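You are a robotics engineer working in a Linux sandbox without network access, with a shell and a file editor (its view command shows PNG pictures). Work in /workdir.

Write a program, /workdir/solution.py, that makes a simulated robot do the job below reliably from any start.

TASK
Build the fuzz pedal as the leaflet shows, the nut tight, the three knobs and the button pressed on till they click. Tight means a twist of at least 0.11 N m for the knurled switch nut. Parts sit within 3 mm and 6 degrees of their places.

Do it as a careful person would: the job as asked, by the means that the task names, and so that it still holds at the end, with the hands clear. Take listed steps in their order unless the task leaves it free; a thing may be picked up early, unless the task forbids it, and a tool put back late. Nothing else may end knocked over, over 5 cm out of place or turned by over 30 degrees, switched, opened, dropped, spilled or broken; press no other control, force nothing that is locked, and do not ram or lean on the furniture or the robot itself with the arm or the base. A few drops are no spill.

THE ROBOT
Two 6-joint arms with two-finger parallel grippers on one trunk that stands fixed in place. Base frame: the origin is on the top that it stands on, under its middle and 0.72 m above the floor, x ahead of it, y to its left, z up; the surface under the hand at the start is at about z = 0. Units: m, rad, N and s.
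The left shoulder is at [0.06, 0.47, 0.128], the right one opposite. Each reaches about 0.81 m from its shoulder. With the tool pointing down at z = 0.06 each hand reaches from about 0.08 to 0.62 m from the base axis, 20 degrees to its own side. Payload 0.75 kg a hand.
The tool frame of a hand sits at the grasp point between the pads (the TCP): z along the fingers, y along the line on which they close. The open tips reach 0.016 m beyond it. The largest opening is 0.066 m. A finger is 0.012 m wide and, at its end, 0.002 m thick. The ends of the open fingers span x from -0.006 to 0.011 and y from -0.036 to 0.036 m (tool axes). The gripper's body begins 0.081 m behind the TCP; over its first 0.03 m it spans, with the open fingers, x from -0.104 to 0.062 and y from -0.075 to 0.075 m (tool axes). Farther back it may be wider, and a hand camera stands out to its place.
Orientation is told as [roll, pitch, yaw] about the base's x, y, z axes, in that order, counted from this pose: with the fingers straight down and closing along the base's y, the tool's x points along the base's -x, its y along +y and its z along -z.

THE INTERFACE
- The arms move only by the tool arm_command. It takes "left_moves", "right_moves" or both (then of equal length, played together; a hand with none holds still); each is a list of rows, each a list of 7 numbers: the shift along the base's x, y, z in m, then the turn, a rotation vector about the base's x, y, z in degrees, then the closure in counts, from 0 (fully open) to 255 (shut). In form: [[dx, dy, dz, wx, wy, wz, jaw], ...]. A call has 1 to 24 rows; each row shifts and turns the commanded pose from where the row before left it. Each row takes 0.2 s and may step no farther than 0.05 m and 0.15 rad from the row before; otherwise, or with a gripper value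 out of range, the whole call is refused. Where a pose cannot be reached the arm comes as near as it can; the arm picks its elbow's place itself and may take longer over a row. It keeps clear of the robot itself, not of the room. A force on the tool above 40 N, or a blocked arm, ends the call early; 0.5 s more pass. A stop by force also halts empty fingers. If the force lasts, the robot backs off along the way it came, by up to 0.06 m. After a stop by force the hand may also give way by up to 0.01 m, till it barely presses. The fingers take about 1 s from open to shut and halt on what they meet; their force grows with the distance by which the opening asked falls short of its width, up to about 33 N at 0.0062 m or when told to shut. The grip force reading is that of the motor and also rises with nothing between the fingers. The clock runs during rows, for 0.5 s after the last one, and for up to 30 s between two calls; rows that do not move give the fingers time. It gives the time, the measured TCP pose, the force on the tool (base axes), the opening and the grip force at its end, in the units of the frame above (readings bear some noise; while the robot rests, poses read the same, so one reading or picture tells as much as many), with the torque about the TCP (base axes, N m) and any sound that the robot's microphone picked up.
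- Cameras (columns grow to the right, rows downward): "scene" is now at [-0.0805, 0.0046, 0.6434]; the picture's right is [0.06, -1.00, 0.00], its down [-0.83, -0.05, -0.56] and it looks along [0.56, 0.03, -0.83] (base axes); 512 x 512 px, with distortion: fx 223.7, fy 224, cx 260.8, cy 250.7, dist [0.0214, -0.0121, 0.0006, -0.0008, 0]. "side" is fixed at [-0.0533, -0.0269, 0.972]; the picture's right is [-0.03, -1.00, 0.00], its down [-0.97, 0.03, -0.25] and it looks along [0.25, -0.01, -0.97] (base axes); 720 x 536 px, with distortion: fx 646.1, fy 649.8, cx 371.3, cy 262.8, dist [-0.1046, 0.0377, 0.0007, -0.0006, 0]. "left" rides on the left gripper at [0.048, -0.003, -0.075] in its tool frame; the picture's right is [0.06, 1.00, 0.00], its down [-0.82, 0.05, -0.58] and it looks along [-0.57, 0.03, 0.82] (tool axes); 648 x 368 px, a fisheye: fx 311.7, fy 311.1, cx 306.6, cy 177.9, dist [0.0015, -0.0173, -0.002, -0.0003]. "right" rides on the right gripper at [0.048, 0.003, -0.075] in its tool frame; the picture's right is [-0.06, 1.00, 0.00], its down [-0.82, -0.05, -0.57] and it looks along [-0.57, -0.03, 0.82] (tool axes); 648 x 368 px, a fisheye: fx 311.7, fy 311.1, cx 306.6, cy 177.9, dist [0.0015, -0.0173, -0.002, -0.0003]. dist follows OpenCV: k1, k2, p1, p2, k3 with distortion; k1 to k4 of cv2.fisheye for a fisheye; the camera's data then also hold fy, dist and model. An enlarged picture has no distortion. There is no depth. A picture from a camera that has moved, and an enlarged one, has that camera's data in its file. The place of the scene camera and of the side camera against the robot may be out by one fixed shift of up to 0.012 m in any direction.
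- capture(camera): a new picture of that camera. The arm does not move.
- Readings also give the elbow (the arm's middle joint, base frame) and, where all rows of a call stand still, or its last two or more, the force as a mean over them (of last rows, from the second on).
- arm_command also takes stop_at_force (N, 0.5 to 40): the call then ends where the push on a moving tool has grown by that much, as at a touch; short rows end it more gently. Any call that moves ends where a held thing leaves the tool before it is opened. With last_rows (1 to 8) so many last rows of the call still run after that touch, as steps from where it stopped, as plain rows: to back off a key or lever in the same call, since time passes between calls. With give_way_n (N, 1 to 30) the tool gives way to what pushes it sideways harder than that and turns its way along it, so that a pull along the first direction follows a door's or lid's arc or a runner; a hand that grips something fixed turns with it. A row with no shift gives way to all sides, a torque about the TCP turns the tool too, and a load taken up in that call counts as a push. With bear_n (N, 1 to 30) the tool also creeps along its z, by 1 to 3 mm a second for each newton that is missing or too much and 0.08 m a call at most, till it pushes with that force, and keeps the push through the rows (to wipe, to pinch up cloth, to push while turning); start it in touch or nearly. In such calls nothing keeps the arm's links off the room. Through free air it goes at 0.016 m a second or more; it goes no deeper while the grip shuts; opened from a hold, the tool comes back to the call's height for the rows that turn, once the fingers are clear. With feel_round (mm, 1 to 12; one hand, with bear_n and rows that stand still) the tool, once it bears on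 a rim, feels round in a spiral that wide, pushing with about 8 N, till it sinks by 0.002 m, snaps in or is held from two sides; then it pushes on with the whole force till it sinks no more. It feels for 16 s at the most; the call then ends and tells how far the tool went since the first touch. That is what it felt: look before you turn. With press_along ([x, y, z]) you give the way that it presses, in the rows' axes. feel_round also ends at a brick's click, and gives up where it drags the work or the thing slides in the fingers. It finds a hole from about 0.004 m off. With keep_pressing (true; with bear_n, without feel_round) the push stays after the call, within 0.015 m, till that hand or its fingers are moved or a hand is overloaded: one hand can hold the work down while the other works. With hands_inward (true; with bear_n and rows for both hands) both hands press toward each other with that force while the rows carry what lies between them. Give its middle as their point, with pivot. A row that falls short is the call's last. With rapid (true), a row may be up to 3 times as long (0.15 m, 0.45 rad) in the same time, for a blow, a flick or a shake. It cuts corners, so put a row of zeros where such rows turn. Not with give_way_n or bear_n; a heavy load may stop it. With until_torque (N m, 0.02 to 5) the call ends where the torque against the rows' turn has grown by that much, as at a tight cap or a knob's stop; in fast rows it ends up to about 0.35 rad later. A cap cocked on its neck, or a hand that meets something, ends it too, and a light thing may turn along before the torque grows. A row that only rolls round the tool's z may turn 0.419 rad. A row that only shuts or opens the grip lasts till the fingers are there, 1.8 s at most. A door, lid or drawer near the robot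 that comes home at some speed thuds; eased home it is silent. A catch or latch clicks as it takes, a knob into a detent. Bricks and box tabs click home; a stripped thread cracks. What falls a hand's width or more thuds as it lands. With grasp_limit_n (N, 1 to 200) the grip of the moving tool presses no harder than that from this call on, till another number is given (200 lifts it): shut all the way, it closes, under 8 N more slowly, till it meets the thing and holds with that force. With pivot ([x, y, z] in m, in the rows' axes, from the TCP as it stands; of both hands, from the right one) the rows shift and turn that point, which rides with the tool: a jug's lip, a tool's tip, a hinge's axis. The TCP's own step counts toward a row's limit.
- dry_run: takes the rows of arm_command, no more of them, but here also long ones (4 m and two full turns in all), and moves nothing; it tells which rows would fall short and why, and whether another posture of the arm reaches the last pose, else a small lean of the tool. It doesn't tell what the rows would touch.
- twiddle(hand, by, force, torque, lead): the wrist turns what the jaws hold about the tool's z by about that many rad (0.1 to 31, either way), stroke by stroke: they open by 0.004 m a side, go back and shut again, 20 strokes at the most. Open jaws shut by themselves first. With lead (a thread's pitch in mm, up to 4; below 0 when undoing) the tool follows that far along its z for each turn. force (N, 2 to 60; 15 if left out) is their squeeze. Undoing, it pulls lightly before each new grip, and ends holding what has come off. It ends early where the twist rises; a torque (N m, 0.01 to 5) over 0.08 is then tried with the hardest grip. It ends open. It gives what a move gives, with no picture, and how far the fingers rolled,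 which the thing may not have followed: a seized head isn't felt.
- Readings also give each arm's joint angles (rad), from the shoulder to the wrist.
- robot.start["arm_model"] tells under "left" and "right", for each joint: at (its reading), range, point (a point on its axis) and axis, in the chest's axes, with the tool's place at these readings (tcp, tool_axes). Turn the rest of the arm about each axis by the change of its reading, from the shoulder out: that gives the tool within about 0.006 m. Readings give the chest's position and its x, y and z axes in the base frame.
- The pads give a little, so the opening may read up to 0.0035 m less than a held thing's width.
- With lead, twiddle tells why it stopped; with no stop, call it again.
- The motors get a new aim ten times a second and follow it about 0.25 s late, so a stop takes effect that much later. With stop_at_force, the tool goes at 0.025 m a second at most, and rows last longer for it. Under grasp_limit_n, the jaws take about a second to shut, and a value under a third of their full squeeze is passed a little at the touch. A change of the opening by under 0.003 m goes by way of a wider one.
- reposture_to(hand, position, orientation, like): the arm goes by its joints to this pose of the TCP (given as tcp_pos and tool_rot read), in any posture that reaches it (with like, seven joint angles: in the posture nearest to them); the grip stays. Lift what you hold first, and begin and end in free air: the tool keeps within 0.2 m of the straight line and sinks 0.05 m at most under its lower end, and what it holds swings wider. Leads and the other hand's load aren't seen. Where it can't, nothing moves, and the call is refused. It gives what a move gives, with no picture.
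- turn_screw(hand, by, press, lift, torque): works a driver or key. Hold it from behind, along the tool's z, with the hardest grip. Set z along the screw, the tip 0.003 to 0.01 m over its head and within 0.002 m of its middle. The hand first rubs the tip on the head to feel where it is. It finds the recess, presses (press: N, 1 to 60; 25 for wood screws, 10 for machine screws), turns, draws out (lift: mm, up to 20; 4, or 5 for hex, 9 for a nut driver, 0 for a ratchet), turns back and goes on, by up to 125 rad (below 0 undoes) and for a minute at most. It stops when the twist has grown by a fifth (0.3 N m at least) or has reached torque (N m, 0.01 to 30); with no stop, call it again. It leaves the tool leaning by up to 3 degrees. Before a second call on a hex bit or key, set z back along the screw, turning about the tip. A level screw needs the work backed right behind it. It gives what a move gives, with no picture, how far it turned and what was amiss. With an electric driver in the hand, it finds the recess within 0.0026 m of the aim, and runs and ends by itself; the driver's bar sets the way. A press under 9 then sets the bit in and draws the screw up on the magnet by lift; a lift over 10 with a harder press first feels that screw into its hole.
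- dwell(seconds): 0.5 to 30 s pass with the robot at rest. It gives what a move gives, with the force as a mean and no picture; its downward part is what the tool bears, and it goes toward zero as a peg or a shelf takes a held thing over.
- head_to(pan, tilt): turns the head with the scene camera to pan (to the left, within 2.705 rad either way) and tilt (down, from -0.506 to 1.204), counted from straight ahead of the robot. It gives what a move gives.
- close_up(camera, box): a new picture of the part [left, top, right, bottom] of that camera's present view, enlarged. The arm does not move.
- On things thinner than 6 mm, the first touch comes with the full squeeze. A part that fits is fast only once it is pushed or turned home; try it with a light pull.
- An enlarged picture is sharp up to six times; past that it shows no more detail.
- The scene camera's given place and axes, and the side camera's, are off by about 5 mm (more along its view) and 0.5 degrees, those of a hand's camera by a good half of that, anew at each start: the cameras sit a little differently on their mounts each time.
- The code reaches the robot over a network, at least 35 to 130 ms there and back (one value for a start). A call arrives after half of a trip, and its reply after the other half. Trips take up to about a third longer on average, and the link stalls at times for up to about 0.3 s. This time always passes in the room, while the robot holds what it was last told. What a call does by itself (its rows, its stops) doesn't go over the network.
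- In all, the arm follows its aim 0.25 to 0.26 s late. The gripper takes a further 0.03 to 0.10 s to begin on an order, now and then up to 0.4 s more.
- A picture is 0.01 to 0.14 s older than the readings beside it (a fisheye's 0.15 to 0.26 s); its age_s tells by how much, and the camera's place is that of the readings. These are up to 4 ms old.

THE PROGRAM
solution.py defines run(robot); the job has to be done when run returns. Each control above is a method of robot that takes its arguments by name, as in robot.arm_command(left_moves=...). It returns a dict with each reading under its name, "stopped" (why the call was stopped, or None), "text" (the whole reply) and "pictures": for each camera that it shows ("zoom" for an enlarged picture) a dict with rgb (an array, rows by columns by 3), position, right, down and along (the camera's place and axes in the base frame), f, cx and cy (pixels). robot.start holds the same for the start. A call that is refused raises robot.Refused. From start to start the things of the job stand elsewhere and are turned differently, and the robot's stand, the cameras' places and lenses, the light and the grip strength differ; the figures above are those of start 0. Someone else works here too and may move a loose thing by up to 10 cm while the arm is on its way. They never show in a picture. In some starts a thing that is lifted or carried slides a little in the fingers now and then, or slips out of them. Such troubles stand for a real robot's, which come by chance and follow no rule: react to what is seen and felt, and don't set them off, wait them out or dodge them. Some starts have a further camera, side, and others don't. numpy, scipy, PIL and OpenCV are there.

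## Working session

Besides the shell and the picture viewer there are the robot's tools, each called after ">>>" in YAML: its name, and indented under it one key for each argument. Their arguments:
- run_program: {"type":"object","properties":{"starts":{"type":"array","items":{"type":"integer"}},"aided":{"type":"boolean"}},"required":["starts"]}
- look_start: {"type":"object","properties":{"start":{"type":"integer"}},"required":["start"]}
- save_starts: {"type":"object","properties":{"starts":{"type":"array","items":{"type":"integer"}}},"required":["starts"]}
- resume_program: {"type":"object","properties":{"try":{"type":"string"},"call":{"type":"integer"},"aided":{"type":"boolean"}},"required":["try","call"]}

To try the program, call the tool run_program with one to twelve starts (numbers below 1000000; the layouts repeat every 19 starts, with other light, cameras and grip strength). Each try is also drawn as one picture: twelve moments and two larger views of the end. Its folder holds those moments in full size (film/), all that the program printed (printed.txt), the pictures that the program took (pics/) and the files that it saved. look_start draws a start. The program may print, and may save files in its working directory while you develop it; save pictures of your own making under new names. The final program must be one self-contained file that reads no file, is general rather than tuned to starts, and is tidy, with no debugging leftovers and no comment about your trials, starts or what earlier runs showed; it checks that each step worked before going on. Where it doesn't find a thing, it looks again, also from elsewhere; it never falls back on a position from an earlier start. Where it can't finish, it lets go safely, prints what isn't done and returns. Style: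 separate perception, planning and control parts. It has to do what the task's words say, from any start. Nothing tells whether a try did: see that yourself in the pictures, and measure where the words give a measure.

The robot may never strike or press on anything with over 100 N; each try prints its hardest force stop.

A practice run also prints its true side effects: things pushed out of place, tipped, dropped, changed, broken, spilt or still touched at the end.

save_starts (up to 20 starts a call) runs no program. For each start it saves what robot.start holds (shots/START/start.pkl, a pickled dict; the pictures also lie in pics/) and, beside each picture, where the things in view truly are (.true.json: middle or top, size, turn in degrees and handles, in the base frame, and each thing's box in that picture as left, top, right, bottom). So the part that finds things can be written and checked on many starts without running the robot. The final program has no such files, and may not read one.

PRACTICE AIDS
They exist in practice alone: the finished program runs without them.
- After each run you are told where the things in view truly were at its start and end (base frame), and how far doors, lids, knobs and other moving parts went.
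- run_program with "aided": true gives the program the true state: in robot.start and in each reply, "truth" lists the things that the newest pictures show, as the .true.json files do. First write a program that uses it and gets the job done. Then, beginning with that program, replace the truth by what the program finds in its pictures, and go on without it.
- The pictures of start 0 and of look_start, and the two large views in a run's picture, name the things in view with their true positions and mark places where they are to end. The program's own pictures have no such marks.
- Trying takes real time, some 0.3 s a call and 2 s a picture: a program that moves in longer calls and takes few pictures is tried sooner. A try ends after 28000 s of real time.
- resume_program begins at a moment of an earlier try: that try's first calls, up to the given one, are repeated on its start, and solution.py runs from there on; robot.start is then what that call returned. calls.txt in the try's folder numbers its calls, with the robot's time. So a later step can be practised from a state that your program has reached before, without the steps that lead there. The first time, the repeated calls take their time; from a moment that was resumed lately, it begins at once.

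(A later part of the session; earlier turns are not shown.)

```bash
cd /workdir; cat src/40_survey.py src/45_eyes.py
```

```text
# ======================================================================================
# Perception: the table as the scene camera sees it
# ======================================================================================

# Redness, blueness and brightness against the green mat (logarithms), and how much each may differ.
COLOURS = {
    "mat": ((0, 0, -0.2), (0.06, 0.06, 0.6)),
    "tray": ((0.05, 0.19, 0), (0.04, 0.045, 0.3)),
    "base": ((0.15, 0.1, 0.15), (0.06, 0.045, 0.7)),
    "battery": ((0.22, -0.8, 0.35), (0.14, 0.4, 0.4)),
    "board": ((-0.37, -0.26, -0.7), (0.19, 0.17, 0.9)),
    "shell": ((0.68, -0.7, 0), (0.17, 0.25, 0.5)),
    "washer": ((0.11, 0.11, 0.5), (0.07, 0.06, 0.35)),
    "nut": ((0.14, 0.075, 0), (0.1, 0.045, 0.6)),
    "red": ((1.15, 0, -0.8), (0.3, 0.15, 0.6)),
    "cream": ((0.15, -0.04, 0.4), (0.08, 0.06, 0.3)),
    "blue": ((-0.22, 0.55, -0.3), (0.15, 0.15, 0.4)),
    "button": ((0.56, 0.8, -0.9), (0.15, 0.15, 0.8)),
}
LARGE = ("shell", "base", "board", "battery")
FEET = ("left foot", "right foot", "post's foot")
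SMALL = ("button", "red", "blue", "washer", "cream", "nut")


def tones(light):
    return np.stack([light[..., 0] - light[..., 1], light[..., 2] - light[..., 1], light[..., 1]], -1)


class TableMap:
    """Pictures laid flat on the table, in colours relative to the mat; rows run along x, columns along y."""

    CELL, LOW, SIZE, HEIGHT = 1.0 * MM, np.array([0.03, -0.5]), (540, 1040), 8 * MM

    def __init__(self, views, camera):
        self.views, self.camera = views, camera
        cells = self.place(np.indices(self.SIZE).reshape(2, -1).T)
        in_camera = apply(inverse(camera), cells)
        light, inset = np.zeros((*self.SIZE, 3), np.float32), np.zeros(self.SIZE)
        for view in views:
            pixels = view.project(in_camera).reshape(*self.SIZE, 2).astype(np.float32)
            depth = np.minimum(pixels, view.size - 1 - pixels).min(2)
            colours = cv2.remap(np.log(view.rgb.astype(np.float32) + 10), pixels, None, cv2.INTER_LINEAR)
            light[depth > inset], inset = colours[depth > inset], np.maximum(inset, depth)
        self.known = inset > 0
        self.colour = self.against_mat(cv2.GaussianBlur(light, (0, 0), 0.8))

    def place(self, cells):
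        cells = np.atleast_2d(cells)
        return np.c_[self.LOW + cells * self.CELL, np.full(len(cells), self.HEIGHT)]

    def cells(self, points):
        """Where points above the table show in the map."""
        eye = self.camera[:3, 3]
        flat = eye[:2] + (points[:, :2] - eye[:2]) * (eye[2] - self.HEIGHT) / (eye[2] - points[:, 2:])
        return (flat - self.LOW) / self.CELL

    def against_mat(self, light):
        """Redness, blueness and brightness (as logarithms) less those of the mat nearby."""
        colour = tones(light)
        coarse, known = colour[::4, ::4], self.known[::4, ::4]
        greenness = -coarse[..., :2].sum(2)
        usual = np.median(coarse[known & (greenness > np.percentile(greenness[known], 50))], 0)
        mat = np.broadcast_to(usual, coarse.shape)
        for tolerance, reach in (((0.07, 0.07, 0.6), 20), ((0.045, 0.045, 0.35), 12)):
            weight = cv2.erode((known & np.all(np.abs(coarse - mat) < tolerance, 2)).astype(np.float32), np.ones((3, 3)))
            mat = ((cv2.GaussianBlur(coarse * weight[..., None], (0, 0), reach) + 1e-3 * mat)
                   / (cv2.GaussianBlur(weight, (0, 0), reach)[..., None] + 1e-3))
        return colour - cv2.resize(mat.astype(np.float32), self.SIZE[::-1])

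    def likeness(self, name):
        usual, tolerance = np.float32(COLOURS[name])
        return self.known * np.exp(-0.25 * (((self.colour - usual) / tolerance) ** 2).sum(2) ** 2)

    def covered(self, shape, frame):
        """The cells in which a thing shows, with a rim of a few millimetres."""
        mask = np.zeros(self.SIZE, np.uint8)
        for corners in shape.pieces:
            cells = self.cells(np.minimum(apply(frame, corners), (1, 1, 0.3)))
            cv2.fillConvexPoly(mask, cv2.convexHull(np.int32(cells[:, ::-1])), 1)
        return cv2.dilate(mask, np.ones((5, 5))) > 0

    def spots(self, name, free):
        """The likeliest places of a part, by colour and size, in the free cells: (likeness, point)."""
        like = self.likeness(name) * free
        size = np.ptp(PARTS[name].shape.corners(), axis=0)[:2].min() / self.CELL
        if name in LARGE:
            response = cv2.GaussianBlur(like, (0, 0), 0.3 * size)
        else:
            radius = np.hypot(*np.mgrid[-22:23, -22:23]) / (size / 2)
            body = (radius < 1) & (radius > 0.6 * (name in RINGS))
            rest = ~body & (np.abs(radius - 1.2) > 0.2) & (radius < 1.8)
            response = cv2.filter2D(like, -1, np.float32(body / body.sum() - rest / rest.sum()))
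        peaks = np.argwhere((response == cv2.dilate(response, np.ones((25, 25)))) & (response > 0.08) & free)
        strengths = response[tuple(peaks.T)]
        return [(strengths[k], self.place(peaks[k])[0]) for k in np.argsort(-strengths)[:4]]

    def trays(self):
        """The middle, turn and size (mm) of each grey tray."""
        grey = cv2.morphologyEx(np.uint8(self.likeness("tray") > 0.4), cv2.MORPH_OPEN, np.ones((7, 7)))
        for outline in cv2.findContours(grey, cv2.RETR_EXTERNAL, cv2.CHAIN_APPROX_SIMPLE)[0]:
            if cv2.contourArea(outline) > 5000:
                middle, size, turn = cv2.minAreaRect(outline[:, 0, ::-1].copy())
                yield self.place(np.array(middle))[0], turn * DEG, np.array(size) + 8

    def back_edge(self):
        """How far ahead the mat is free: up to the leaflets, or else as far as the map goes."""
        share = (self.likeness("mat") > 0.3)[:, 480:900].mean(1)
        covered = np.flatnonzero((share < 0.12) & (np.arange(len(share)) > 280))
        return self.place(np.array([covered[0] if len(covered) else len(share), 520]))[0]

    def view_of(self, point):
        """The picture that has the point farthest from its border."""
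        seen = apply(inverse(self.camera), [point])
        return max(self.views, key=lambda view: np.minimum(view.project(seen), view.size - view.project(seen)).min())

    def raised(self, point, height):
        """The place at this height that shows where a point of the map's plane does."""
        eye = self.camera[:3, 3]
        return eye + (point - eye) * (eye[2] - height) / (eye[2] - point[2])


class Survey:
    """Finds things on the table, mainly with the scene camera, and enters them in the belief."""

    NAME = "scene camera"

    def __init__(self, robot, belief):
        self.robot, self.belief = robot, belief
        robot.head_to(pan=0.0, tilt=1.1)
        self.whole = View(robot.capture(camera="scene")["pictures"]["scene"])
        belief.place(self.NAME, None, self.whole.frame, spread(8 * MM, 0.5 * DEG))
        self.back = np.inf
        self.mistaken = []      # (name, place) of finds that a closer look did not bear out
        self.rough = set()      # the parts that no hand's camera has seen yet

    def picture(self, points):
        """An enlarged picture that takes in these points."""
        pixels = self.whole.project(apply(inverse(self.whole.frame), points))
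        box = np.clip([pixels.min(0), pixels.max(0)], 0, self.whole.size - 1)
        return View(self.robot.close_up(camera="scene", box=[int(edge) for edge in box.ravel()])["pictures"]["zoom"])

    def table_map(self):
        views = [self.picture([(x, y + side, 0) for x in xs for side in (-0.17, 0.17)])
                 for xs in ((0.02, 0.32), (0.22, 0.6)) for y in (-0.33, -0.1, 0.13, 0.36)]
        return TableMap(views, self.belief.pose(self.NAME))

    def enter(self, name, shape, frame, covariance, camera, height_doubt):
        """Enter a thing as seen from a camera, whose errors it shares; its distance follows from its height."""
        seen = inverse(self.belief.pose(camera)) @ frame
        sight = np.r_[unit(seen[:3, :3].T @ seen[:3, 3]), 0, 0, 0]
        self.belief.shapes[name] = shape
        self.belief.place(name, camera, seen, covariance + 0.1 ** 2 * np.outer(sight, sight))
        self.belief.attach(name, None)
        upward = np.r_[frame[2, :3], 0, 0, 0]
        self.belief.observe(name, None, frame, np.outer(upward, upward) / height_doubt ** 2)

    def furnish(self, table):
        """Enter what stays where it is: the trays, the leaflets and the microphone."""
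        close = spread(1 * MM, 0.01 * DEG)
        for k, (middle, turn, size) in enumerate(table.trays()):
            self.enter(f"tray {k}", tray_shape(*size), pose(middle * (1, 1, 0), rot(turn * EZ)), close, self.NAME, 1 * MM)
        edge = table.raised(table.back_edge(), 0.0)
        self.enter("leaflets", leaflet_shape(), pose(edge), close, self.NAME, 1 * MM)
        self.back = edge[0]
        self.enter("microphone", pillar((38, 212, 350), (35, 350, 480)), pose(self.microphone()), close, self.NAME, 1 * MM)

    def microphone(self):
        """The spot under the microphone that hangs in front of the leaflets."""
        view = self.picture([(self.back + x, y, z) for x in (-0.1, 0) for y in (-0.35, 0.35) for z in (0.15, 0.4)])
        camera, shape = self.belief.pose(self.NAME), microphone_shape()
        tried = [slide(view, shape, inverse(camera) @ pose((self.back - 0.03, y, 0)), 0.035 * view.f / 0.6, 0)
                 for y in np.arange(-0.32, 0.33, 0.04)]
        return apply(camera @ max(tried, key=lambda entry: entry[0])[1], shape.middle()) * (1, 1, 0)

    def floor_under(self, table, point, name):
        """The height of what a part lies on if it shows at this point of the map: mat, tray or shell."""
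        heights = np.arange(40, 0, -1) * MM
        sight = np.array([table.raised(point, height) for height in heights])
        inside = [shape.distance(apply(inverse(self.belief.pose(other)), sight)) < 0.5 * MM
                  for other, shape in self.belief.shapes.items()
                  if other.startswith("tray") or (other == "shell" and name in SMALL)]
        return max([0.0, *heights[np.any(inside, 0)]]) if inside else 0.0

    def free_cells(self, table, name, taken):
        """Where the map can show this part rather than one of the things named or a wrong find."""
        free = np.ones(table.SIZE, bool)
        for other in (*FEET, "leaflets", *taken):
            if other != name and other in self.belief.shapes:
                free &= ~table.covered(self.belief.shapes[other], self.belief.pose(other))
        for other, place in self.mistaken:
            if other == name:
                free &= ~table.covered(pillar((14, 0, 10)), pose(place))
        return free

    def fit_at(self, table, name, point):
        """The best fit of a part's edges at a spot of the map, however it is turned there."""
        shape, view, back = plain_shape(name), table.view_of(point), inverse(table.camera)
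        floor = self.floor_under(table, point, name) * (0.5 if name in LARGE else 2 if name == "washer" else 1)
        shows_at = {"base": 5 * MM, "board": 5 * MM}.get(name, 1.5 * shape.middle()[2])
        frame = pose(table.raised(point, floor + shows_at) * (1, 1, 0) + floor * EZ)
        tilt = {"base": 0.5, "shell": 4}.get(name, 7)
        covariance = spread(3 * MM, np.array([tilt, tilt, 3]) * DEG)
        if name in LARGE:
            candidates = [back @ turned for turned in spun(frame, range(0, 360, 8))]
            fit = best_of(view, shape, candidates, 0.3 * np.ptp(shape.corners(), axis=0).max(), covariance)
        else:
            fit = locate(view, shape, [back @ frame], covariance, keep=1)
        found = table.camera @ fit.seen if name in LARGE or fit.score > 0.5 else frame
        return fit.score, pose(table.raised(found[:3, 3], floor), found[:3, :3])

    def find(self, table, name, taken):
        """The pose at which the map shows a part, or None."""
        spots = table.spots(name, self.free_cells(table, name, taken))
        best = (0.6, None)
        for strength, point in spots:
            if strength > 0.5 * spots[0][0] or name in SMALL:
                score, frame = self.fit_at(table, name, point)
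                raised = name == "washer" and frame[2, 3] > 0       # a flat washer is laid out where fingers can take it
                merit = score + strength * (1 + raised) if name in SMALL else 1.5 * score + 0.3 * strength
                best = max(best, (merit, frame), key=lambda entry: entry[0])
        return best[1]

    def update(self, table, camera=NAME):
        """Enter the loose parts and the pedal wherever they are not yet known to be."""
        belief = self.belief
        pedal = belief.riders("base")
        placed = [name for name in belief.shapes if belief.parent[name] in ("base", *HANDS)]
        for name in (*LARGE, *SMALL):
            shows = "shell" if name == "base" and "shell" in pedal else name
            if name in placed:
                continue
            taken = [other for other in (LARGE if name in LARGE else PARTS)
                     if not (name == "base" and other in ("base", *pedal)) and belief.parent.get(other) not in HANDS]
            frame = self.find(table, shows, taken)
            if frame is None and name not in belief.shapes:
                frame = self.find(table, shows, [other for other in taken if other not in LARGE])
            if frame is not None:
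                frame = frame if shows == name else shifted(frame @ inverse(belief.local[shows]), 4 * MM * EZ)
                if name not in belief.shapes or np.hypot(*(belief.pose(name) - frame)[:2, 3]) > 0.015:
                    tilt = 1 if name == "base" else 8
                    self.enter(name, plain_shape(name), frame, spread(3.5 * MM, np.array([tilt, tilt, 4]) * DEG), camera, 4 * MM)
                    self.rough.add(name)


# ======================================================================================
# Perception: looking with a hand's camera
# ======================================================================================

class HandCamera:
    """Takes enlarged pictures from one hand and works what they show into the belief."""

    def __init__(self, robot, belief, hand):
        picture = robot.start["pictures"][hand]
        self.robot, self.belief, self.hand, self.name = robot, belief, hand, hand + " camera"
        self.f, self.centre = picture["f"], np.array([picture["cx"], picture["cy"]])
        self.size = np.array(picture["rgb"].shape[1::-1])
        self.mount = inverse(read_pose(robot.start, hand)) @ camera_frame(picture)
        self.finger_sightings = 0
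        belief.place(self.name, hand, self.mount, spread(3.5 * MM, 0.35 * DEG))

    def pixels(self, points):
        """Where points of the camera frame lie in the whole fisheye picture."""
        aside = np.linalg.norm(points[:, :2], axis=1, keepdims=True)
        return self.centre + self.f * np.arctan2(aside, points[:, 2:]) * unit(points[:, :2])

    def snap(self, name):
        """A picture of as much of the thing as can be in sight, wherever it may be."""
        seen = self.belief.pose(name, self.name)
        points = self.belief.shapes[name].edges(inverse(seen)[:3, 3])[0]
        for shape, frame, margin in self.blockers(name):
            back = inverse(frame)
            open_view = ~shape.hides(apply(back @ seen, points), back[:3, 3], margin - 1.5 * MM)
            points = points[open_view] if open_view.sum() > 10 else points
        spots = self.pixels(apply(seen, points))
        doubt = np.sqrt(np.linalg.eigvalsh(self.belief.doubt(name, self.name)[:3, :3])[-1])
        slack = 8 + 3 * self.f * doubt / np.linalg.norm(seen[:3, 3])
        limits = np.maximum(self.centre - 210, 0), np.minimum(self.centre + 210, self.size - 1)
        low, high = np.clip(spots.min(0) - slack, *limits), np.clip(spots.max(0) + slack, *limits)
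        half = np.maximum((high - low) / 2, 55)
        middle = np.clip((low + high) / 2, half, self.size - half - 1)
        return self.close_up([*(middle - half), *(middle + half)])

    def close_up(self, box):
        view = View(self.robot.close_up(camera=self.hand, box=[int(edge) for edge in box])["pictures"]["zoom"])
        chain = self.belief.chains[self.hand]
        angles = chain.solve(view.frame @ inverse(self.mount), self.belief.angles[self.hand])
        if angles is not None:
            self.belief.arm_moved(self.hand, angles)
        return view

    def blockers(self, name):
        """What may stand between the camera and the thing."""
        found = []
        place = self.belief.pose(name)[:3, 3]
        for other, shape in self.belief.shapes.items():
            if other != name and (other in PARTS or other == self.hand) and (name, other) != ("switch", "base"):
                if np.linalg.norm(self.belief.pose(other)[:3, 3] - place) < 0.2:
                    touching = {self.belief.parent[other], other} & {self.belief.parent[name], name} - {None}
                    margin = 0.8 * MM if other == self.hand else -0.2 * MM if touching else 1.0 * MM
                    found.append((shape, self.belief.pose(other, self.name), margin))
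        return found

    def fit(self, view, name, change=pose()):
        """The thing's best fit in the view, sought round where it is believed to be, or round a changed pose."""
        slopes = carried_over(change)
        covariance = 1.5 * slopes @ self.belief.doubt(name, self.name) @ slopes.T + spread(0.2 * MM, 0.3 * DEG)
        prior = self.belief.pose(name, self.name) @ change
        return locate(view, self.belief.shapes[name], [prior], covariance, self.blockers(name))

    def take_in(self, name, fit):
        """Work a fit into the belief, allowing for the model's own errors."""
        sight = fit.seen[:3, :3].T @ fit.seen[:3, 3]
        floor = spread(0.06 * MM, 0.15 * DEG)
        floor[:3, :3] += np.outer(sight, sight) * 0.003 ** 2
        information = fit.information @ np.linalg.inv(np.eye(6) + floor @ fit.information)
        self.belief.observe(name, self.name, fit.seen, information)

    def surprise(self, name, fit):
        """The squared distance, in standard deviations, of a fit from what was believed."""
        error = offset(self.belief.pose(name, self.name), fit.seen)
        doubt = self.belief.doubt(name, self.name) + spread(0.25 * MM, 0.3 * DEG)
        return error @ np.linalg.solve(np.eye(6) + fit.information @ doubt, fit.information @ error)

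    def look(self, *names):
        """Measure these things, each in a picture of its own; returns those that were seen."""
        seen = []
        for name in names:
            fit = self.fit(self.snap(name), name)
            if fit.score > 0.5 and fit.support > 12 and self.surprise(name, fit) < 40:
                self.take_in(name, fit)
                seen.append(name)
        return seen

    def find_fingers(self):
        """Learn how the camera sits on the hand from the open fingers in its picture."""
        fit = self.fit(self.close_up([*(self.centre - 160), *(self.centre + 160)]), self.hand)
        if fit.score > 0.7:
            self.belief.observe(self.hand, self.name, fit.seen, fit.information)
            self.finger_sightings += 1

    def any_way_round(self, view, name):
        """The best fit of a part near its believed place, whichever side it lies on and however it is turned."""
        shape, frame = self.belief.shapes[name], self.belief.pose(name)
        under = pose((*apply(frame, shape.middle())[:2], apply(frame, shape.corners())[:, 2].min().clip(0)))
        back, candidates = inverse(self.belief.pose(self.name)), []
        for roll in (0,) if name == "base" else (0, 90, 180, -90):
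            turns = (0,) if name in SMALL and roll % 180 == 0 else range(0, 360, 12)
            candidates += [back @ turned @ resting(name, roll) for turned in spun(under, turns)]
        reach = 0.008 + 2 * np.sqrt(np.trace(self.belief.doubt(name, self.name)[:3, :3]) / 3)
        return best_of(view, shape, candidates, reach, spread(4 * MM, 7 * DEG), self.blockers(name))

    def has_colour(self, view, name, seen):
        """Whether the hue of a fitted part's core, against that of the whole picture, suits the part."""
        core = self.belief.shapes[name].middle() + np.mgrid[-5:6, -5:6, 0:1].T[0] * MM
        hue = np.median(tones(np.log(colours_at(view, seen, core) + 10)), (0, 1))
        ground = np.median(tones(np.log(view.rgb[::8, ::8] + 10.0)), (0, 1))
        return np.linalg.norm((hue - ground - COLOURS[name][0])[:2]) < 0.5

    def recognise(self, name):
        """A first look at a part: whether it is there, and which way round it lies."""
        belief, view = self.belief, self.snap(name)
        changes = spun(pose(), (0, 180) if name in LARGE else (0,))
        fit = max((self.fit(view, name, change) for change in changes), key=lambda fit: fit.score)
        if fit.score < 0.72:
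            other = self.any_way_round(view, name)
            fit = other if other.score > fit.score + 0.04 else fit
        if fit.score < 0.45 or (name in CLICKING and not self.has_colour(view, name, fit.seen)):
            return False
        middle = belief.shapes[name].middle()
        turn = (inverse(belief.pose(name, self.name)) @ fit.seen)[:3, :3]
        belief.restate(name, pose(middle - turn @ middle, turn))
        belief.loosen(name, spread(2 * MM, np.array([0, 0, 5] if name == "base" else [5, 5, 5]) * DEG))
        self.take_in(name, fit)
        if name in SHAFTS and tilt_of(belief.pose(name)) < 45 * DEG:
            self.find_pointer(view, name, fit.seen)
        return True

    def find_pointer(self, view, name, seen):
        """Give an upright knob its turn; where its top shows no pointer, it stands on its head."""
        turn, clarity = pointer_turn(view, seen)
        if clarity > 0.15:
            self.belief.restate(name, pose(rotation=rot(turn * EZ)))
            self.belief.shapes[name] = PARTS[name].shape
        else:
            self.belief.restate(name, resting(name, 180))
```

```bash
cd /workdir; cat src/50_kinematics.py src/55_room.py src/60_grasps.py src/70_arm.py
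```

```text
# ======================================================================================
# Planning: kinematics
# ======================================================================================

DOWN = np.diag([-1.0, 1.0, -1.0])


def read_pose(readings, hand):
    turn = Rotation.from_euler("xyz", readings[hand + "_tool_rot"]).as_matrix()
    return pose(readings[hand + "_tcp_pos"], turn @ DOWN)


class Chain:
    """The six joints of one arm, from the model that the robot gives of itself."""

    def __init__(self, start, hand):
        model = start["arm_model"][hand]
        self.used = [k for k, axis in enumerate(model["axis"]) if np.any(axis)]
        chest = pose(start["chest position"], np.array(start["chest axes"]).T)
        self.zero = np.array(model["at"])[self.used]
        self.low, self.high = np.array(model["range"])[self.used].T
        self.points = apply(chest, np.array(model["point"])[self.used])
        self.axes = unit(np.array(model["axis"])[self.used]) @ chest[:3, :3].T
        left, _, right = np.linalg.svd(np.array(model["tool_axes"]).T)
        self.tool = chest @ pose(model["tcp"], left @ right)

    def links(self, angles):
        """The tool's pose, and a point on each joint's axis with that axis."""
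        turn, shift = np.eye(3), np.zeros(3)
        points, axes = np.zeros((6, 3)), np.zeros((6, 3))
        for k, change in enumerate(angles - self.zero):
            points[k], axes[k] = turn @ self.points[k] + shift, turn @ self.axes[k]
            turn = turn @ rot(self.axes[k] * change)
            shift = points[k] - turn @ self.points[k]
        return pose(shift, turn) @ self.tool, points, axes

    def forward(self, angles):
        return self.links(angles)[0]

    def jacobian(self, angles):
        """The tool's pose, and its step (in its own axes) for a turn of each joint."""
        tool, points, axes = self.links(angles)
        return tool, np.c_[np.cross(axes, tool[:3, 3] - points) @ tool[:3, :3], axes @ tool[:3, :3]].T

    def solve(self, target, near):
        """Joint angles that reach the pose, found from a posture nearby; None if there are none."""
        angles = np.array(near, float)
        for _ in range(20):
            tool, slopes = self.jacobian(angles)
            error = offset(tool, target)
            if np.abs(error).max() < 2e-5:
                return angles
            step = np.linalg.solve(slopes.T @ slopes + 1e-7 * np.eye(6), slopes.T @ error)
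            angles += step * min(1.0, 0.5 / np.abs(step).max())
        return None

    def posture(self, target, near=None):
        """Joint angles for the pose with the elbow up and bent and every joint well in range, or None."""
        wrist = target[:3, 3] - 0.2 * target[:3, 2] - self.points[1]
        if np.linalg.norm(wrist) > 0.59:
            return None
        fresh = near is None
        if fresh:
            near = np.array([self.axes[0, 2] * np.arctan2(wrist[1], wrist[0]), 0.2, 1.6, 0.0, 1.3, 0.0])
            tool, slopes = self.jacobian(near)
            near[5] = np.sign(slopes[5, 5]) * yaw_of(inverse(tool) @ target)
        angles = self.solve(target, near)
        if angles is None:
            return None
        if fresh:
            angles[5] = wrap(angles[5])
        fits = np.all((angles > self.low + 0.15) & (angles < self.high - 0.15))
        return angles if fits and angles[2] > 0.55 and angles[4] > 0.25 else None

    def line(self, start, end, spacing=0.02):
        """Postures that take the tool straight from one to the other, the last joint turning evenly."""
        first, last = (self.forward(np.r_[angles[:5], 0]) for angles in (start, end))
        count = 1 + int(max(np.linalg.norm(last[:3, 3] - first[:3, 3]) / spacing, np.abs(end - start).max() / 0.25))
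        postures, near = [], np.r_[start[:5], 0]
        for share in np.arange(1, count + 1) / count:
            near = self.solve(blend(first, last, share), near)
            if near is None or np.any((near < self.low) | (near > self.high)):
                return None
            postures.append(near + (0, 0, 0, 0, 0, start[5] + share * (end[5] - start[5])))
        return postures


# ======================================================================================
# Planning: clearance and routes
# ======================================================================================

HAND_BALLS = np.array([(48, 0, -75, 17), (-72, 0, -118, 38), (0, 0, -135, 42), (0, 0, -170, 42), (0, 0, -205, 45)]
                      + [(0, y, -98, 32) for y in (-52, -26, 0, 26, 52)]) * MM


@functools.lru_cache(maxsize=64)
def hand_balls(opening):
    """Balls (x, y, z, radius) in the tool frame that stand for the hand at an opening in millimetres."""
    fingers = [(2.4 + x * (5 + 0.35 * up), side * (opening / 2 + out), 16 - up, 0)
               for up in (0, 3, 6, 10, 14, 19, 25, 32, 40, 50, 60, 72) for side in (-1, 1)
               for x in (-1, -0.5, 0, 0.5, 1) for out in (0.1 * up, min(1.5 + 0.35 * up, 22))]
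    return np.vstack([np.array(fingers) * MM, HAND_BALLS])


def load_balls(shape, in_tool):
    """Points on the box round a carried part, in the tool frame."""
    low, high = shape.bounds()
    grid = [np.linspace(a, b, 2 + int((b - a) / 0.015)) for a, b in zip(low, high)]
    points = apply(in_tool, list(itertools.product(*grid)))
    return np.c_[points, np.zeros(len(points))]


class Room:
    """The things that stand about, as they are now believed to stand."""

    def __init__(self, belief, without=()):
        self.things = []
        for name, shape in belief.shapes.items():
            if name not in (*HANDS, *without) and belief.parent[name] not in HANDS:
                frame, (low, high) = belief.pose(name), shape.bounds()
                self.things.append((shape, inverse(frame), apply(frame, shape.middle()), np.linalg.norm(high - low) / 2))

    def gap(self, frame, balls, most=0.03):
        """The least distance between the things and these balls, given in a frame."""
        points, gap = apply(frame, balls[:, :3]), most
        for shape, back, middle, radius in self.things:
            near = np.linalg.norm(points - middle, axis=1) - balls[:, 3] < radius + gap
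            if near.any():
                gap = min(gap, (shape.distance(apply(back, points[near])) - balls[near, 3]).min())
        return gap

    def arm_gap(self, chain, angles, balls):
        """The clearance of hand and forearm; the fingertips may come down to the table."""
        tool, points, _ = chain.links(angles)
        forearm = np.c_[np.linspace(points[4], points[2], 8), np.full(8, 0.045)]
        over_table = apply(tool, balls[:, :3])[:, 2] - balls[:, 3]
        over_table[balls[:, 2] > 0] += 4 * MM
        return min(self.gap(tool, balls), self.gap(pose(), forearm), over_table.min())


def ready_pose(hand, x=0.22, y=0.24, z=0.13):
    """The tool pointing down on the hand's own side, with the camera facing the middle of the table."""
    side = 1 if hand == "left" else -1
    return pose((x, side * y, z), rot(-side * 45 * DEG * EZ) @ DOWN)


def route(room, chain, hand, start, end, balls):
    """The lowest and straightest way between two postures that keeps clear, or the best there is."""
    ends = [chain.forward(angles) for angles in (start, end)]
    wanted = min(0.015, *(room.arm_gap(chain, angles, balls) - 0.001 for angles in (start, end)))
    top, best = max(frame[2, 3] for frame in ends), (-np.inf, None)
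    for detour, rise in itertools.product((None, (0.2, 0.2), (0.22, 0.05)), (None, 0.0, 0.025, 0.05, 0.09)):
        stops = [start, end]
        if rise is not None:
            stops[1:1] = [chain.solve(shifted(frame, (top + rise - frame[2, 3]) * EZ), angles)
                          for frame, angles in zip(ends, (start, end))]
        if detour is not None:
            middle = chain.posture(ready_pose(hand, *detour, max(top + (rise or 0), 0.09)))
            stops.insert(len(stops) // 2, None if middle is None else np.r_[middle[:5], (start[5] + end[5]) / 2])
        if any(stop is None for stop in stops):
            continue
        legs = [chain.line(a, b) for a, b in zip(stops, stops[1:])]
        if all(leg is not None for leg in legs):
            postures = sum(legs, [])
            gap = min(room.arm_gap(chain, angles, balls) for angles in postures)
            if gap >= wanted:
                return postures
            best = max(best, (gap, postures), key=lambda entry: entry[0])
    return best[1] if best[0] > min(wanted, 0.0) - 0.002 else None


# ======================================================================================
# Planning: grasps and places
# ======================================================================================

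LEANS = (0, 10, -10, 20, -20, 30, -30, 45, -45, 135, -135)


@dataclass
class Goal:
    frame: np.ndarray       # a pose in which to set a part down
    cost: float = 0.0
    is_seat: bool = False


@dataclass
class Grasp:
    hand: str
    tool: np.ndarray        # the tool's pose in the part's frame
    width: float            # of the part between the pads (mm)
    opening: float          # of the fingers on the way in (mm)
    cost: float


def backed(tool, distance):
    return tool @ pose((0, 0, -distance))


def gripping_pose(grip, turn, lean):
    return pose(np.array(grip.centre) * MM, rot(turn * DEG * EZ) @ DOWN @ rot(lean * DEG * EY)) @ pose(-PADS)


def lean_cost(tool):
    return (np.arccos(np.clip(-tool[2, 2], -1, 1)) / (20 * DEG)) ** 2


def stance_cost(room, chain, tool, opening, lift):
    """How awkward it is to stand at this tool pose and to leave it by `lift`; inf where it cannot be."""
    raised = chain.posture(shifted(tool, lift))
    angles = None if raised is None else chain.posture(tool, raised)
    if angles is None:
        return np.inf
    gap = min(room.arm_gap(chain, posture, hand_balls(opening)) for posture in (angles, (angles + raised) / 2, raised))
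    if gap < 1.0 * MM:
        return np.inf
    return (lean_cost(tool) + (max(1.2 - raised[2], 0) / 0.3) ** 2 + (max(6 * MM - gap, 0) / (2.5 * MM)) ** 2
            + 0.05 * angles[5] ** 2 + 10 * max(abs(angles[5]) - 2.5, 0))


def choose_goal(room, chain, in_part, width, goals, known, limit=np.inf):
    """The cost of the handiest goal for a part that is held so, and that goal; `known` keeps the stances tried."""
    best = (limit, None)
    for goal in goals:
        tool = goal.frame @ in_part
        if goal.cost + lean_cost(tool) < best[0] and lean_cost(tool) < (3 if goal.is_seat else 8):
            key = (id(chain), width, *np.round(tool[:3].ravel(), 4) + 0.0)
            if key not in known:
                known[key] = stance_cost(room, chain, tool, min(width + 5, FULL_OPENING), 0.06 * EZ)
            best = min(best, (goal.cost + known[key], goal), key=lambda entry: entry[0])
    return best


def choose_grasp(belief, name, goals, handicaps, failed):
    """The handiest grasp that both takes the part from where it lies and sets it at one of the goals, or None.

    `handicaps` gives a cost for each hand; `failed` lists tool poses at which a grip went wrong.
    """
    lying, room, known = belief.pose(name), Room(belief, [name]), {}
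    chains = {hand: belief.true_chain(hand) for hand in handicaps}
    best = Grasp(None, None, 0, 0, 40)
    for lean, hand, grip in itertools.product(LEANS, handicaps, PARTS[name].grips):
        for turn in grip.turns:
            in_part = gripping_pose(grip, turn, lean)
            tool = lying @ in_part
            least = min(goal.cost + lean_cost(goal.frame @ in_part) for goal in goals)
            extra = handicaps[hand] + grip.cost + sum(3 for other in failed if np.abs(other - tool).max() < 0.4)
            for spare, cost in ((14, extra), (8, extra + 1)):
                if cost + lean_cost(tool) + least < best.cost and lean_cost(tool) < 8:
                    opening = min(grip.width + spare, FULL_OPENING)
                    cost += stance_cost(room, chains[hand], tool, opening, -0.05 * tool[:3, 2])
                    setting, goal = choose_goal(room, chains[hand], in_part, grip.width, goals, known, best.cost - cost)
                    if goal is not None:
                        best = Grasp(hand, in_part, grip.width, opening, cost + setting)
    return best if best.hand else None


def place_cost(belief, room, name, frame):
    """How poor a place this is for a part: far from either shoulder, near the post, or hemmed in."""
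    spots = apply(frame, np.array([(*SWITCH, 0), (*SHAFTS["red"], 0), (*SHAFTS["cream"], 0)] if name == "base" else [(0, 0, 0)]) * MM)
    reach = max(np.hypot(*(spots - chain.points[0])[:, :2].T).max() for chain in belief.chains.values())
    from_post = np.hypot(*spots[:, :2].T) - (0.18, 0.15, 0.15)[:len(spots)]
    headroom = room.gap(pose(), np.array([(*spots[0, :2], 0.2, 0.11)]))
    gap = room.gap(frame, load_balls(PARTS[name].shape, pose()))
    shortfalls = np.array([(reach - 0.52) / 0.02, -from_post.min() / 0.012, (0.01 - headroom) / 0.01, (0.028 - gap) / 0.009])
    return np.inf if gap < 0.003 and name != "base" else (np.maximum(shortfalls, 0) ** 2).sum()


def free_places(belief, name, count):
    """The best places on the open mat where both hands can get at a part, as goals."""
    room = Room(belief, [name])
    frames = [frame for x in np.arange(0.14, 0.35, 0.015) for y in np.arange(-0.12, 0.121, 0.015)
              for frame in spun(pose((x, y, 0)), range(0, 360, 30) if name == "base" else (0, 45, 90, 135) if name in LARGE else (0,))]
    costs = np.array([place_cost(belief, room, name, frame) + 5 * np.hypot(frame[0, 3] - 0.2, frame[1, 3]) for frame in frames])
    return [Goal(frames[k], costs[k]) for k in np.argsort(costs)[:count]]


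# ======================================================================================
# Control: one arm
# ======================================================================================

class Trouble(Exception):
    """A step did not go as planned."""


class Arm:
    """Moves one hand to poses of the belief, allowing for the friction in its joints."""

    FRICTION = np.array([3, 13, 4.5, 3.5, 4, 4]) * 1e-3     # by how much a turning joint trails its aim
    SMALLEST = np.array([0.5, 1.5, 1.2, 1.2, 1.5, 1.2]) * 1e-3

    def __init__(self, robot, belief, hand):
        self.robot, self.belief, self.hand = robot, belief, hand
        self.chain = Chain(robot.start, hand)
        belief.add_arm(hand, self.chain, self.read_angles(robot.start))
        self.camera = HandCamera(robot, belief, hand)
        self.aim, self.sag = self.angles.copy(), np.zeros(6)
        self.opening, self.clicks = FULL_OPENING, 0
        self.note(robot.start)

    @property
    def angles(self):
        return self.belief.angles[self.hand]

    @property
    def tool(self):
        return self.belief.pose(self.hand)

    @property
    def load(self):
        return next((name for name in PARTS if self.belief.parent.get(name) == self.hand), None)

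    def read_angles(self, reply):
        rough = np.array(reply[self.hand + "_joint angles"])[self.chain.used]
        fine = self.chain.solve(read_pose(reply, self.hand), rough)
        return fine if fine is not None and np.abs(fine - rough).max() < 0.02 else rough

    def note(self, reply):
        self.reply, self.width = reply, reply[self.hand + "_gripper_width"] / MM
        self.force, self.twist = np.array(reply[self.hand + "_force"]), reply[self.hand + "_torque"][2]
        self.clicks += any(sound in reply.get("text", "").partition("heard:")[2] for sound in ("snap", "click"))
        self.belief.shapes[self.hand] = finger_shape(FULL_OPENING if self.width > 65.3 else round(self.width, 1))
        self.belief.arm_moved(self.hand, self.read_angles(reply))

    def send(self, aims, still=0, **options):
        """One call through these aims for the joints; returns why it was stopped, if it was."""
        jaw = float(np.clip(255 * (1 - self.opening / FULL_OPENING), 0, 255))
        frames = [self.chain.forward(angles) for angles in (self.aim, *aims)]
        rows = [[*(b[:3, 3] - a[:3, 3]).tolist(), *(rotvec(b[:3, :3] @ a[:3, :3].T) / DEG).tolist(), jaw]
                for a, b in zip(frames, frames[1:])] + [[0.0] * 6 + [jaw]] * still
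        self.note(self.robot.arm_command(**{self.hand + "_moves": rows}, **options))
        if self.reply["stopped"] or "bear_n" in options:
            self.aim = self.angles.copy()
        elif len(aims):
            self.aim = aims[-1]
            self.sag = np.clip(self.sag, self.aim - self.angles - self.FRICTION, self.aim - self.angles + self.FRICTION)
        return self.reply["stopped"]

    def follow(self, postures, speed=0.18, still=0, **options):
        """Go through the postures, starting and stopping gently; returns why it was stopped, if it was."""
        path = np.array([self.angles, *postures])
        frames = [self.chain.forward(angles) for angles in path]
        steps = np.array([offset(a, b) for a, b in zip(frames, frames[1:])])
        rows = np.maximum(np.linalg.norm(steps[:, :3], axis=1) / (0.2 * speed), np.linalg.norm(steps[:, 3:], axis=1) / 0.125)
        along = np.r_[0, np.cumsum(rows + 1e-9)]
        calls, before = int(np.ceil(along[-1] / 20)), self.angles
        for call in range(calls):
            count = int(np.ceil(along[-1] / calls)) + 2 * (along[-1] > 0.5)
            pace = np.minimum(1, np.minimum(np.arange(1, count + 1), np.arange(count, 0, -1)) / 3 + 0.2)
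            aims, lead = [], self.aim - self.angles
            for mark in (call + np.cumsum(pace) / pace.sum()) * along[-1] / calls:
                angles = np.array([np.interp(mark, along, joint) for joint in path.T])
                turning = np.abs(angles - before) > self.SMALLEST
                lead = np.where(turning, self.sag + self.FRICTION * np.sign(angles - before), lead)
                before = np.where(turning, angles, before)
                aims.append(angles + lead)
            if self.send(aims, still * (call == calls - 1), **options):
                return self.reply["stopped"]
        return None

    def balls(self):
        balls = hand_balls(round(self.width))
        if self.load is None:
            return balls
        return np.vstack([balls, load_balls(self.belief.shapes[self.load], self.belief.pose(self.load, self.hand))])

    def travel(self, target):
        """Go to a tool pose through free air."""
        chain = self.belief.true_chain(self.hand)
        end = chain.posture(target)
        postures = None if end is None else route(Room(self.belief), chain, self.hand, self.angles, end, self.balls())
        if postures is None:
            raise Trouble(f"the {self.hand} hand has no free way")
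        if self.follow(postures, still=1):
            raise Trouble(f"the {self.hand} hand was stopped on its way: {self.reply['stopped']}")

    def glide(self, target, speed=0.06, **options):
        """Go straight to a tool pose nearby; returns why it was stopped, if it was."""
        chain = self.belief.true_chain(self.hand)
        end = chain.solve(target, self.angles)
        postures = None if end is None else chain.line(self.angles, end)
        if postures is None:
            raise Trouble(f"the {self.hand} hand cannot reach")
        return self.follow(postures, speed, **options)

    def press(self, target):
        """Go straight to a tool pose that something may keep the hand from reaching."""
        sag = self.sag
        if self.glide(target, still=1):
            raise Trouble(f"the {self.hand} hand was stopped: {self.reply['stopped']}")
        self.sag = sag

    def miss(self, target):
        """The shift of the pads and the turn, both in base axes, that would bring the tool to the target."""
        tool = self.tool
        return np.r_[apply(target, PADS) - apply(tool, PADS), rotvec(target[:3, :3] @ tool[:3, :3].T)]

    def settle(self, target, across=0.8 * MM, height=2.0 * MM, angle=1.2 * DEG, tries=8):
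        """Correct the tool's pose till it is this near the target; the demand eases with each try.

        The shoulder has by far the most friction, so it is not turned back where the other joints
        can do the work.
        """
        allowed = np.array([across, across, height, angle, angle, angle])
        for attempt in range(tries):
            error = self.miss(target) / allowed
            if max(np.hypot(*error[:2]), abs(error[2]), np.linalg.norm(error[3:])) < 1 + 0.06 * attempt:
                return
            tool, points, axes = self.belief.true_chain(self.hand).links(self.angles)
            slopes = np.c_[np.cross(axes, apply(tool, PADS) - points), axes].T / allowed[:, None]
            step = np.linalg.lstsq(slopes, error, rcond=None)[0]
            others = np.linalg.lstsq(slopes * (1, 0, 1, 1, 1, 1), error, rcond=None)[0]
            if step[1] < 0 and np.linalg.norm(slopes @ others - error) < 0.8:
                step = others
            if self.follow([self.angles + step], 0.06, still=1):
                raise Trouble(f"the {self.hand} hand was stopped: {self.reply['stopped']}")

    def roll(self, angle, step=0.4, **options):
        """Turn the last joint alone; a positive angle is clockwise for one who looks along the fingers."""
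        sense = np.sign(self.chain.jacobian(self.angles)[1][5, 5])
        count = int(np.ceil(abs(angle) / step))
        turns = sense * angle * np.arange(1, count + 1) / count
        return self.send([self.aim + (0, 0, 0, 0, 0, turn) for turn in turns], **options)

    def wind_back(self):
        """Turn the last joint anticlockwise till it is near its stop."""
        sense = np.sign(self.chain.jacobian(self.angles)[1][5, 5])
        if abs(sense * self.angles[5] + 2.75) > 0.1:
            self.roll(-2.75 - sense * self.angles[5], still=1)

    def set_jaws(self, opening, **options):
        self.opening = opening
        self.send([], still=1, **options)
```

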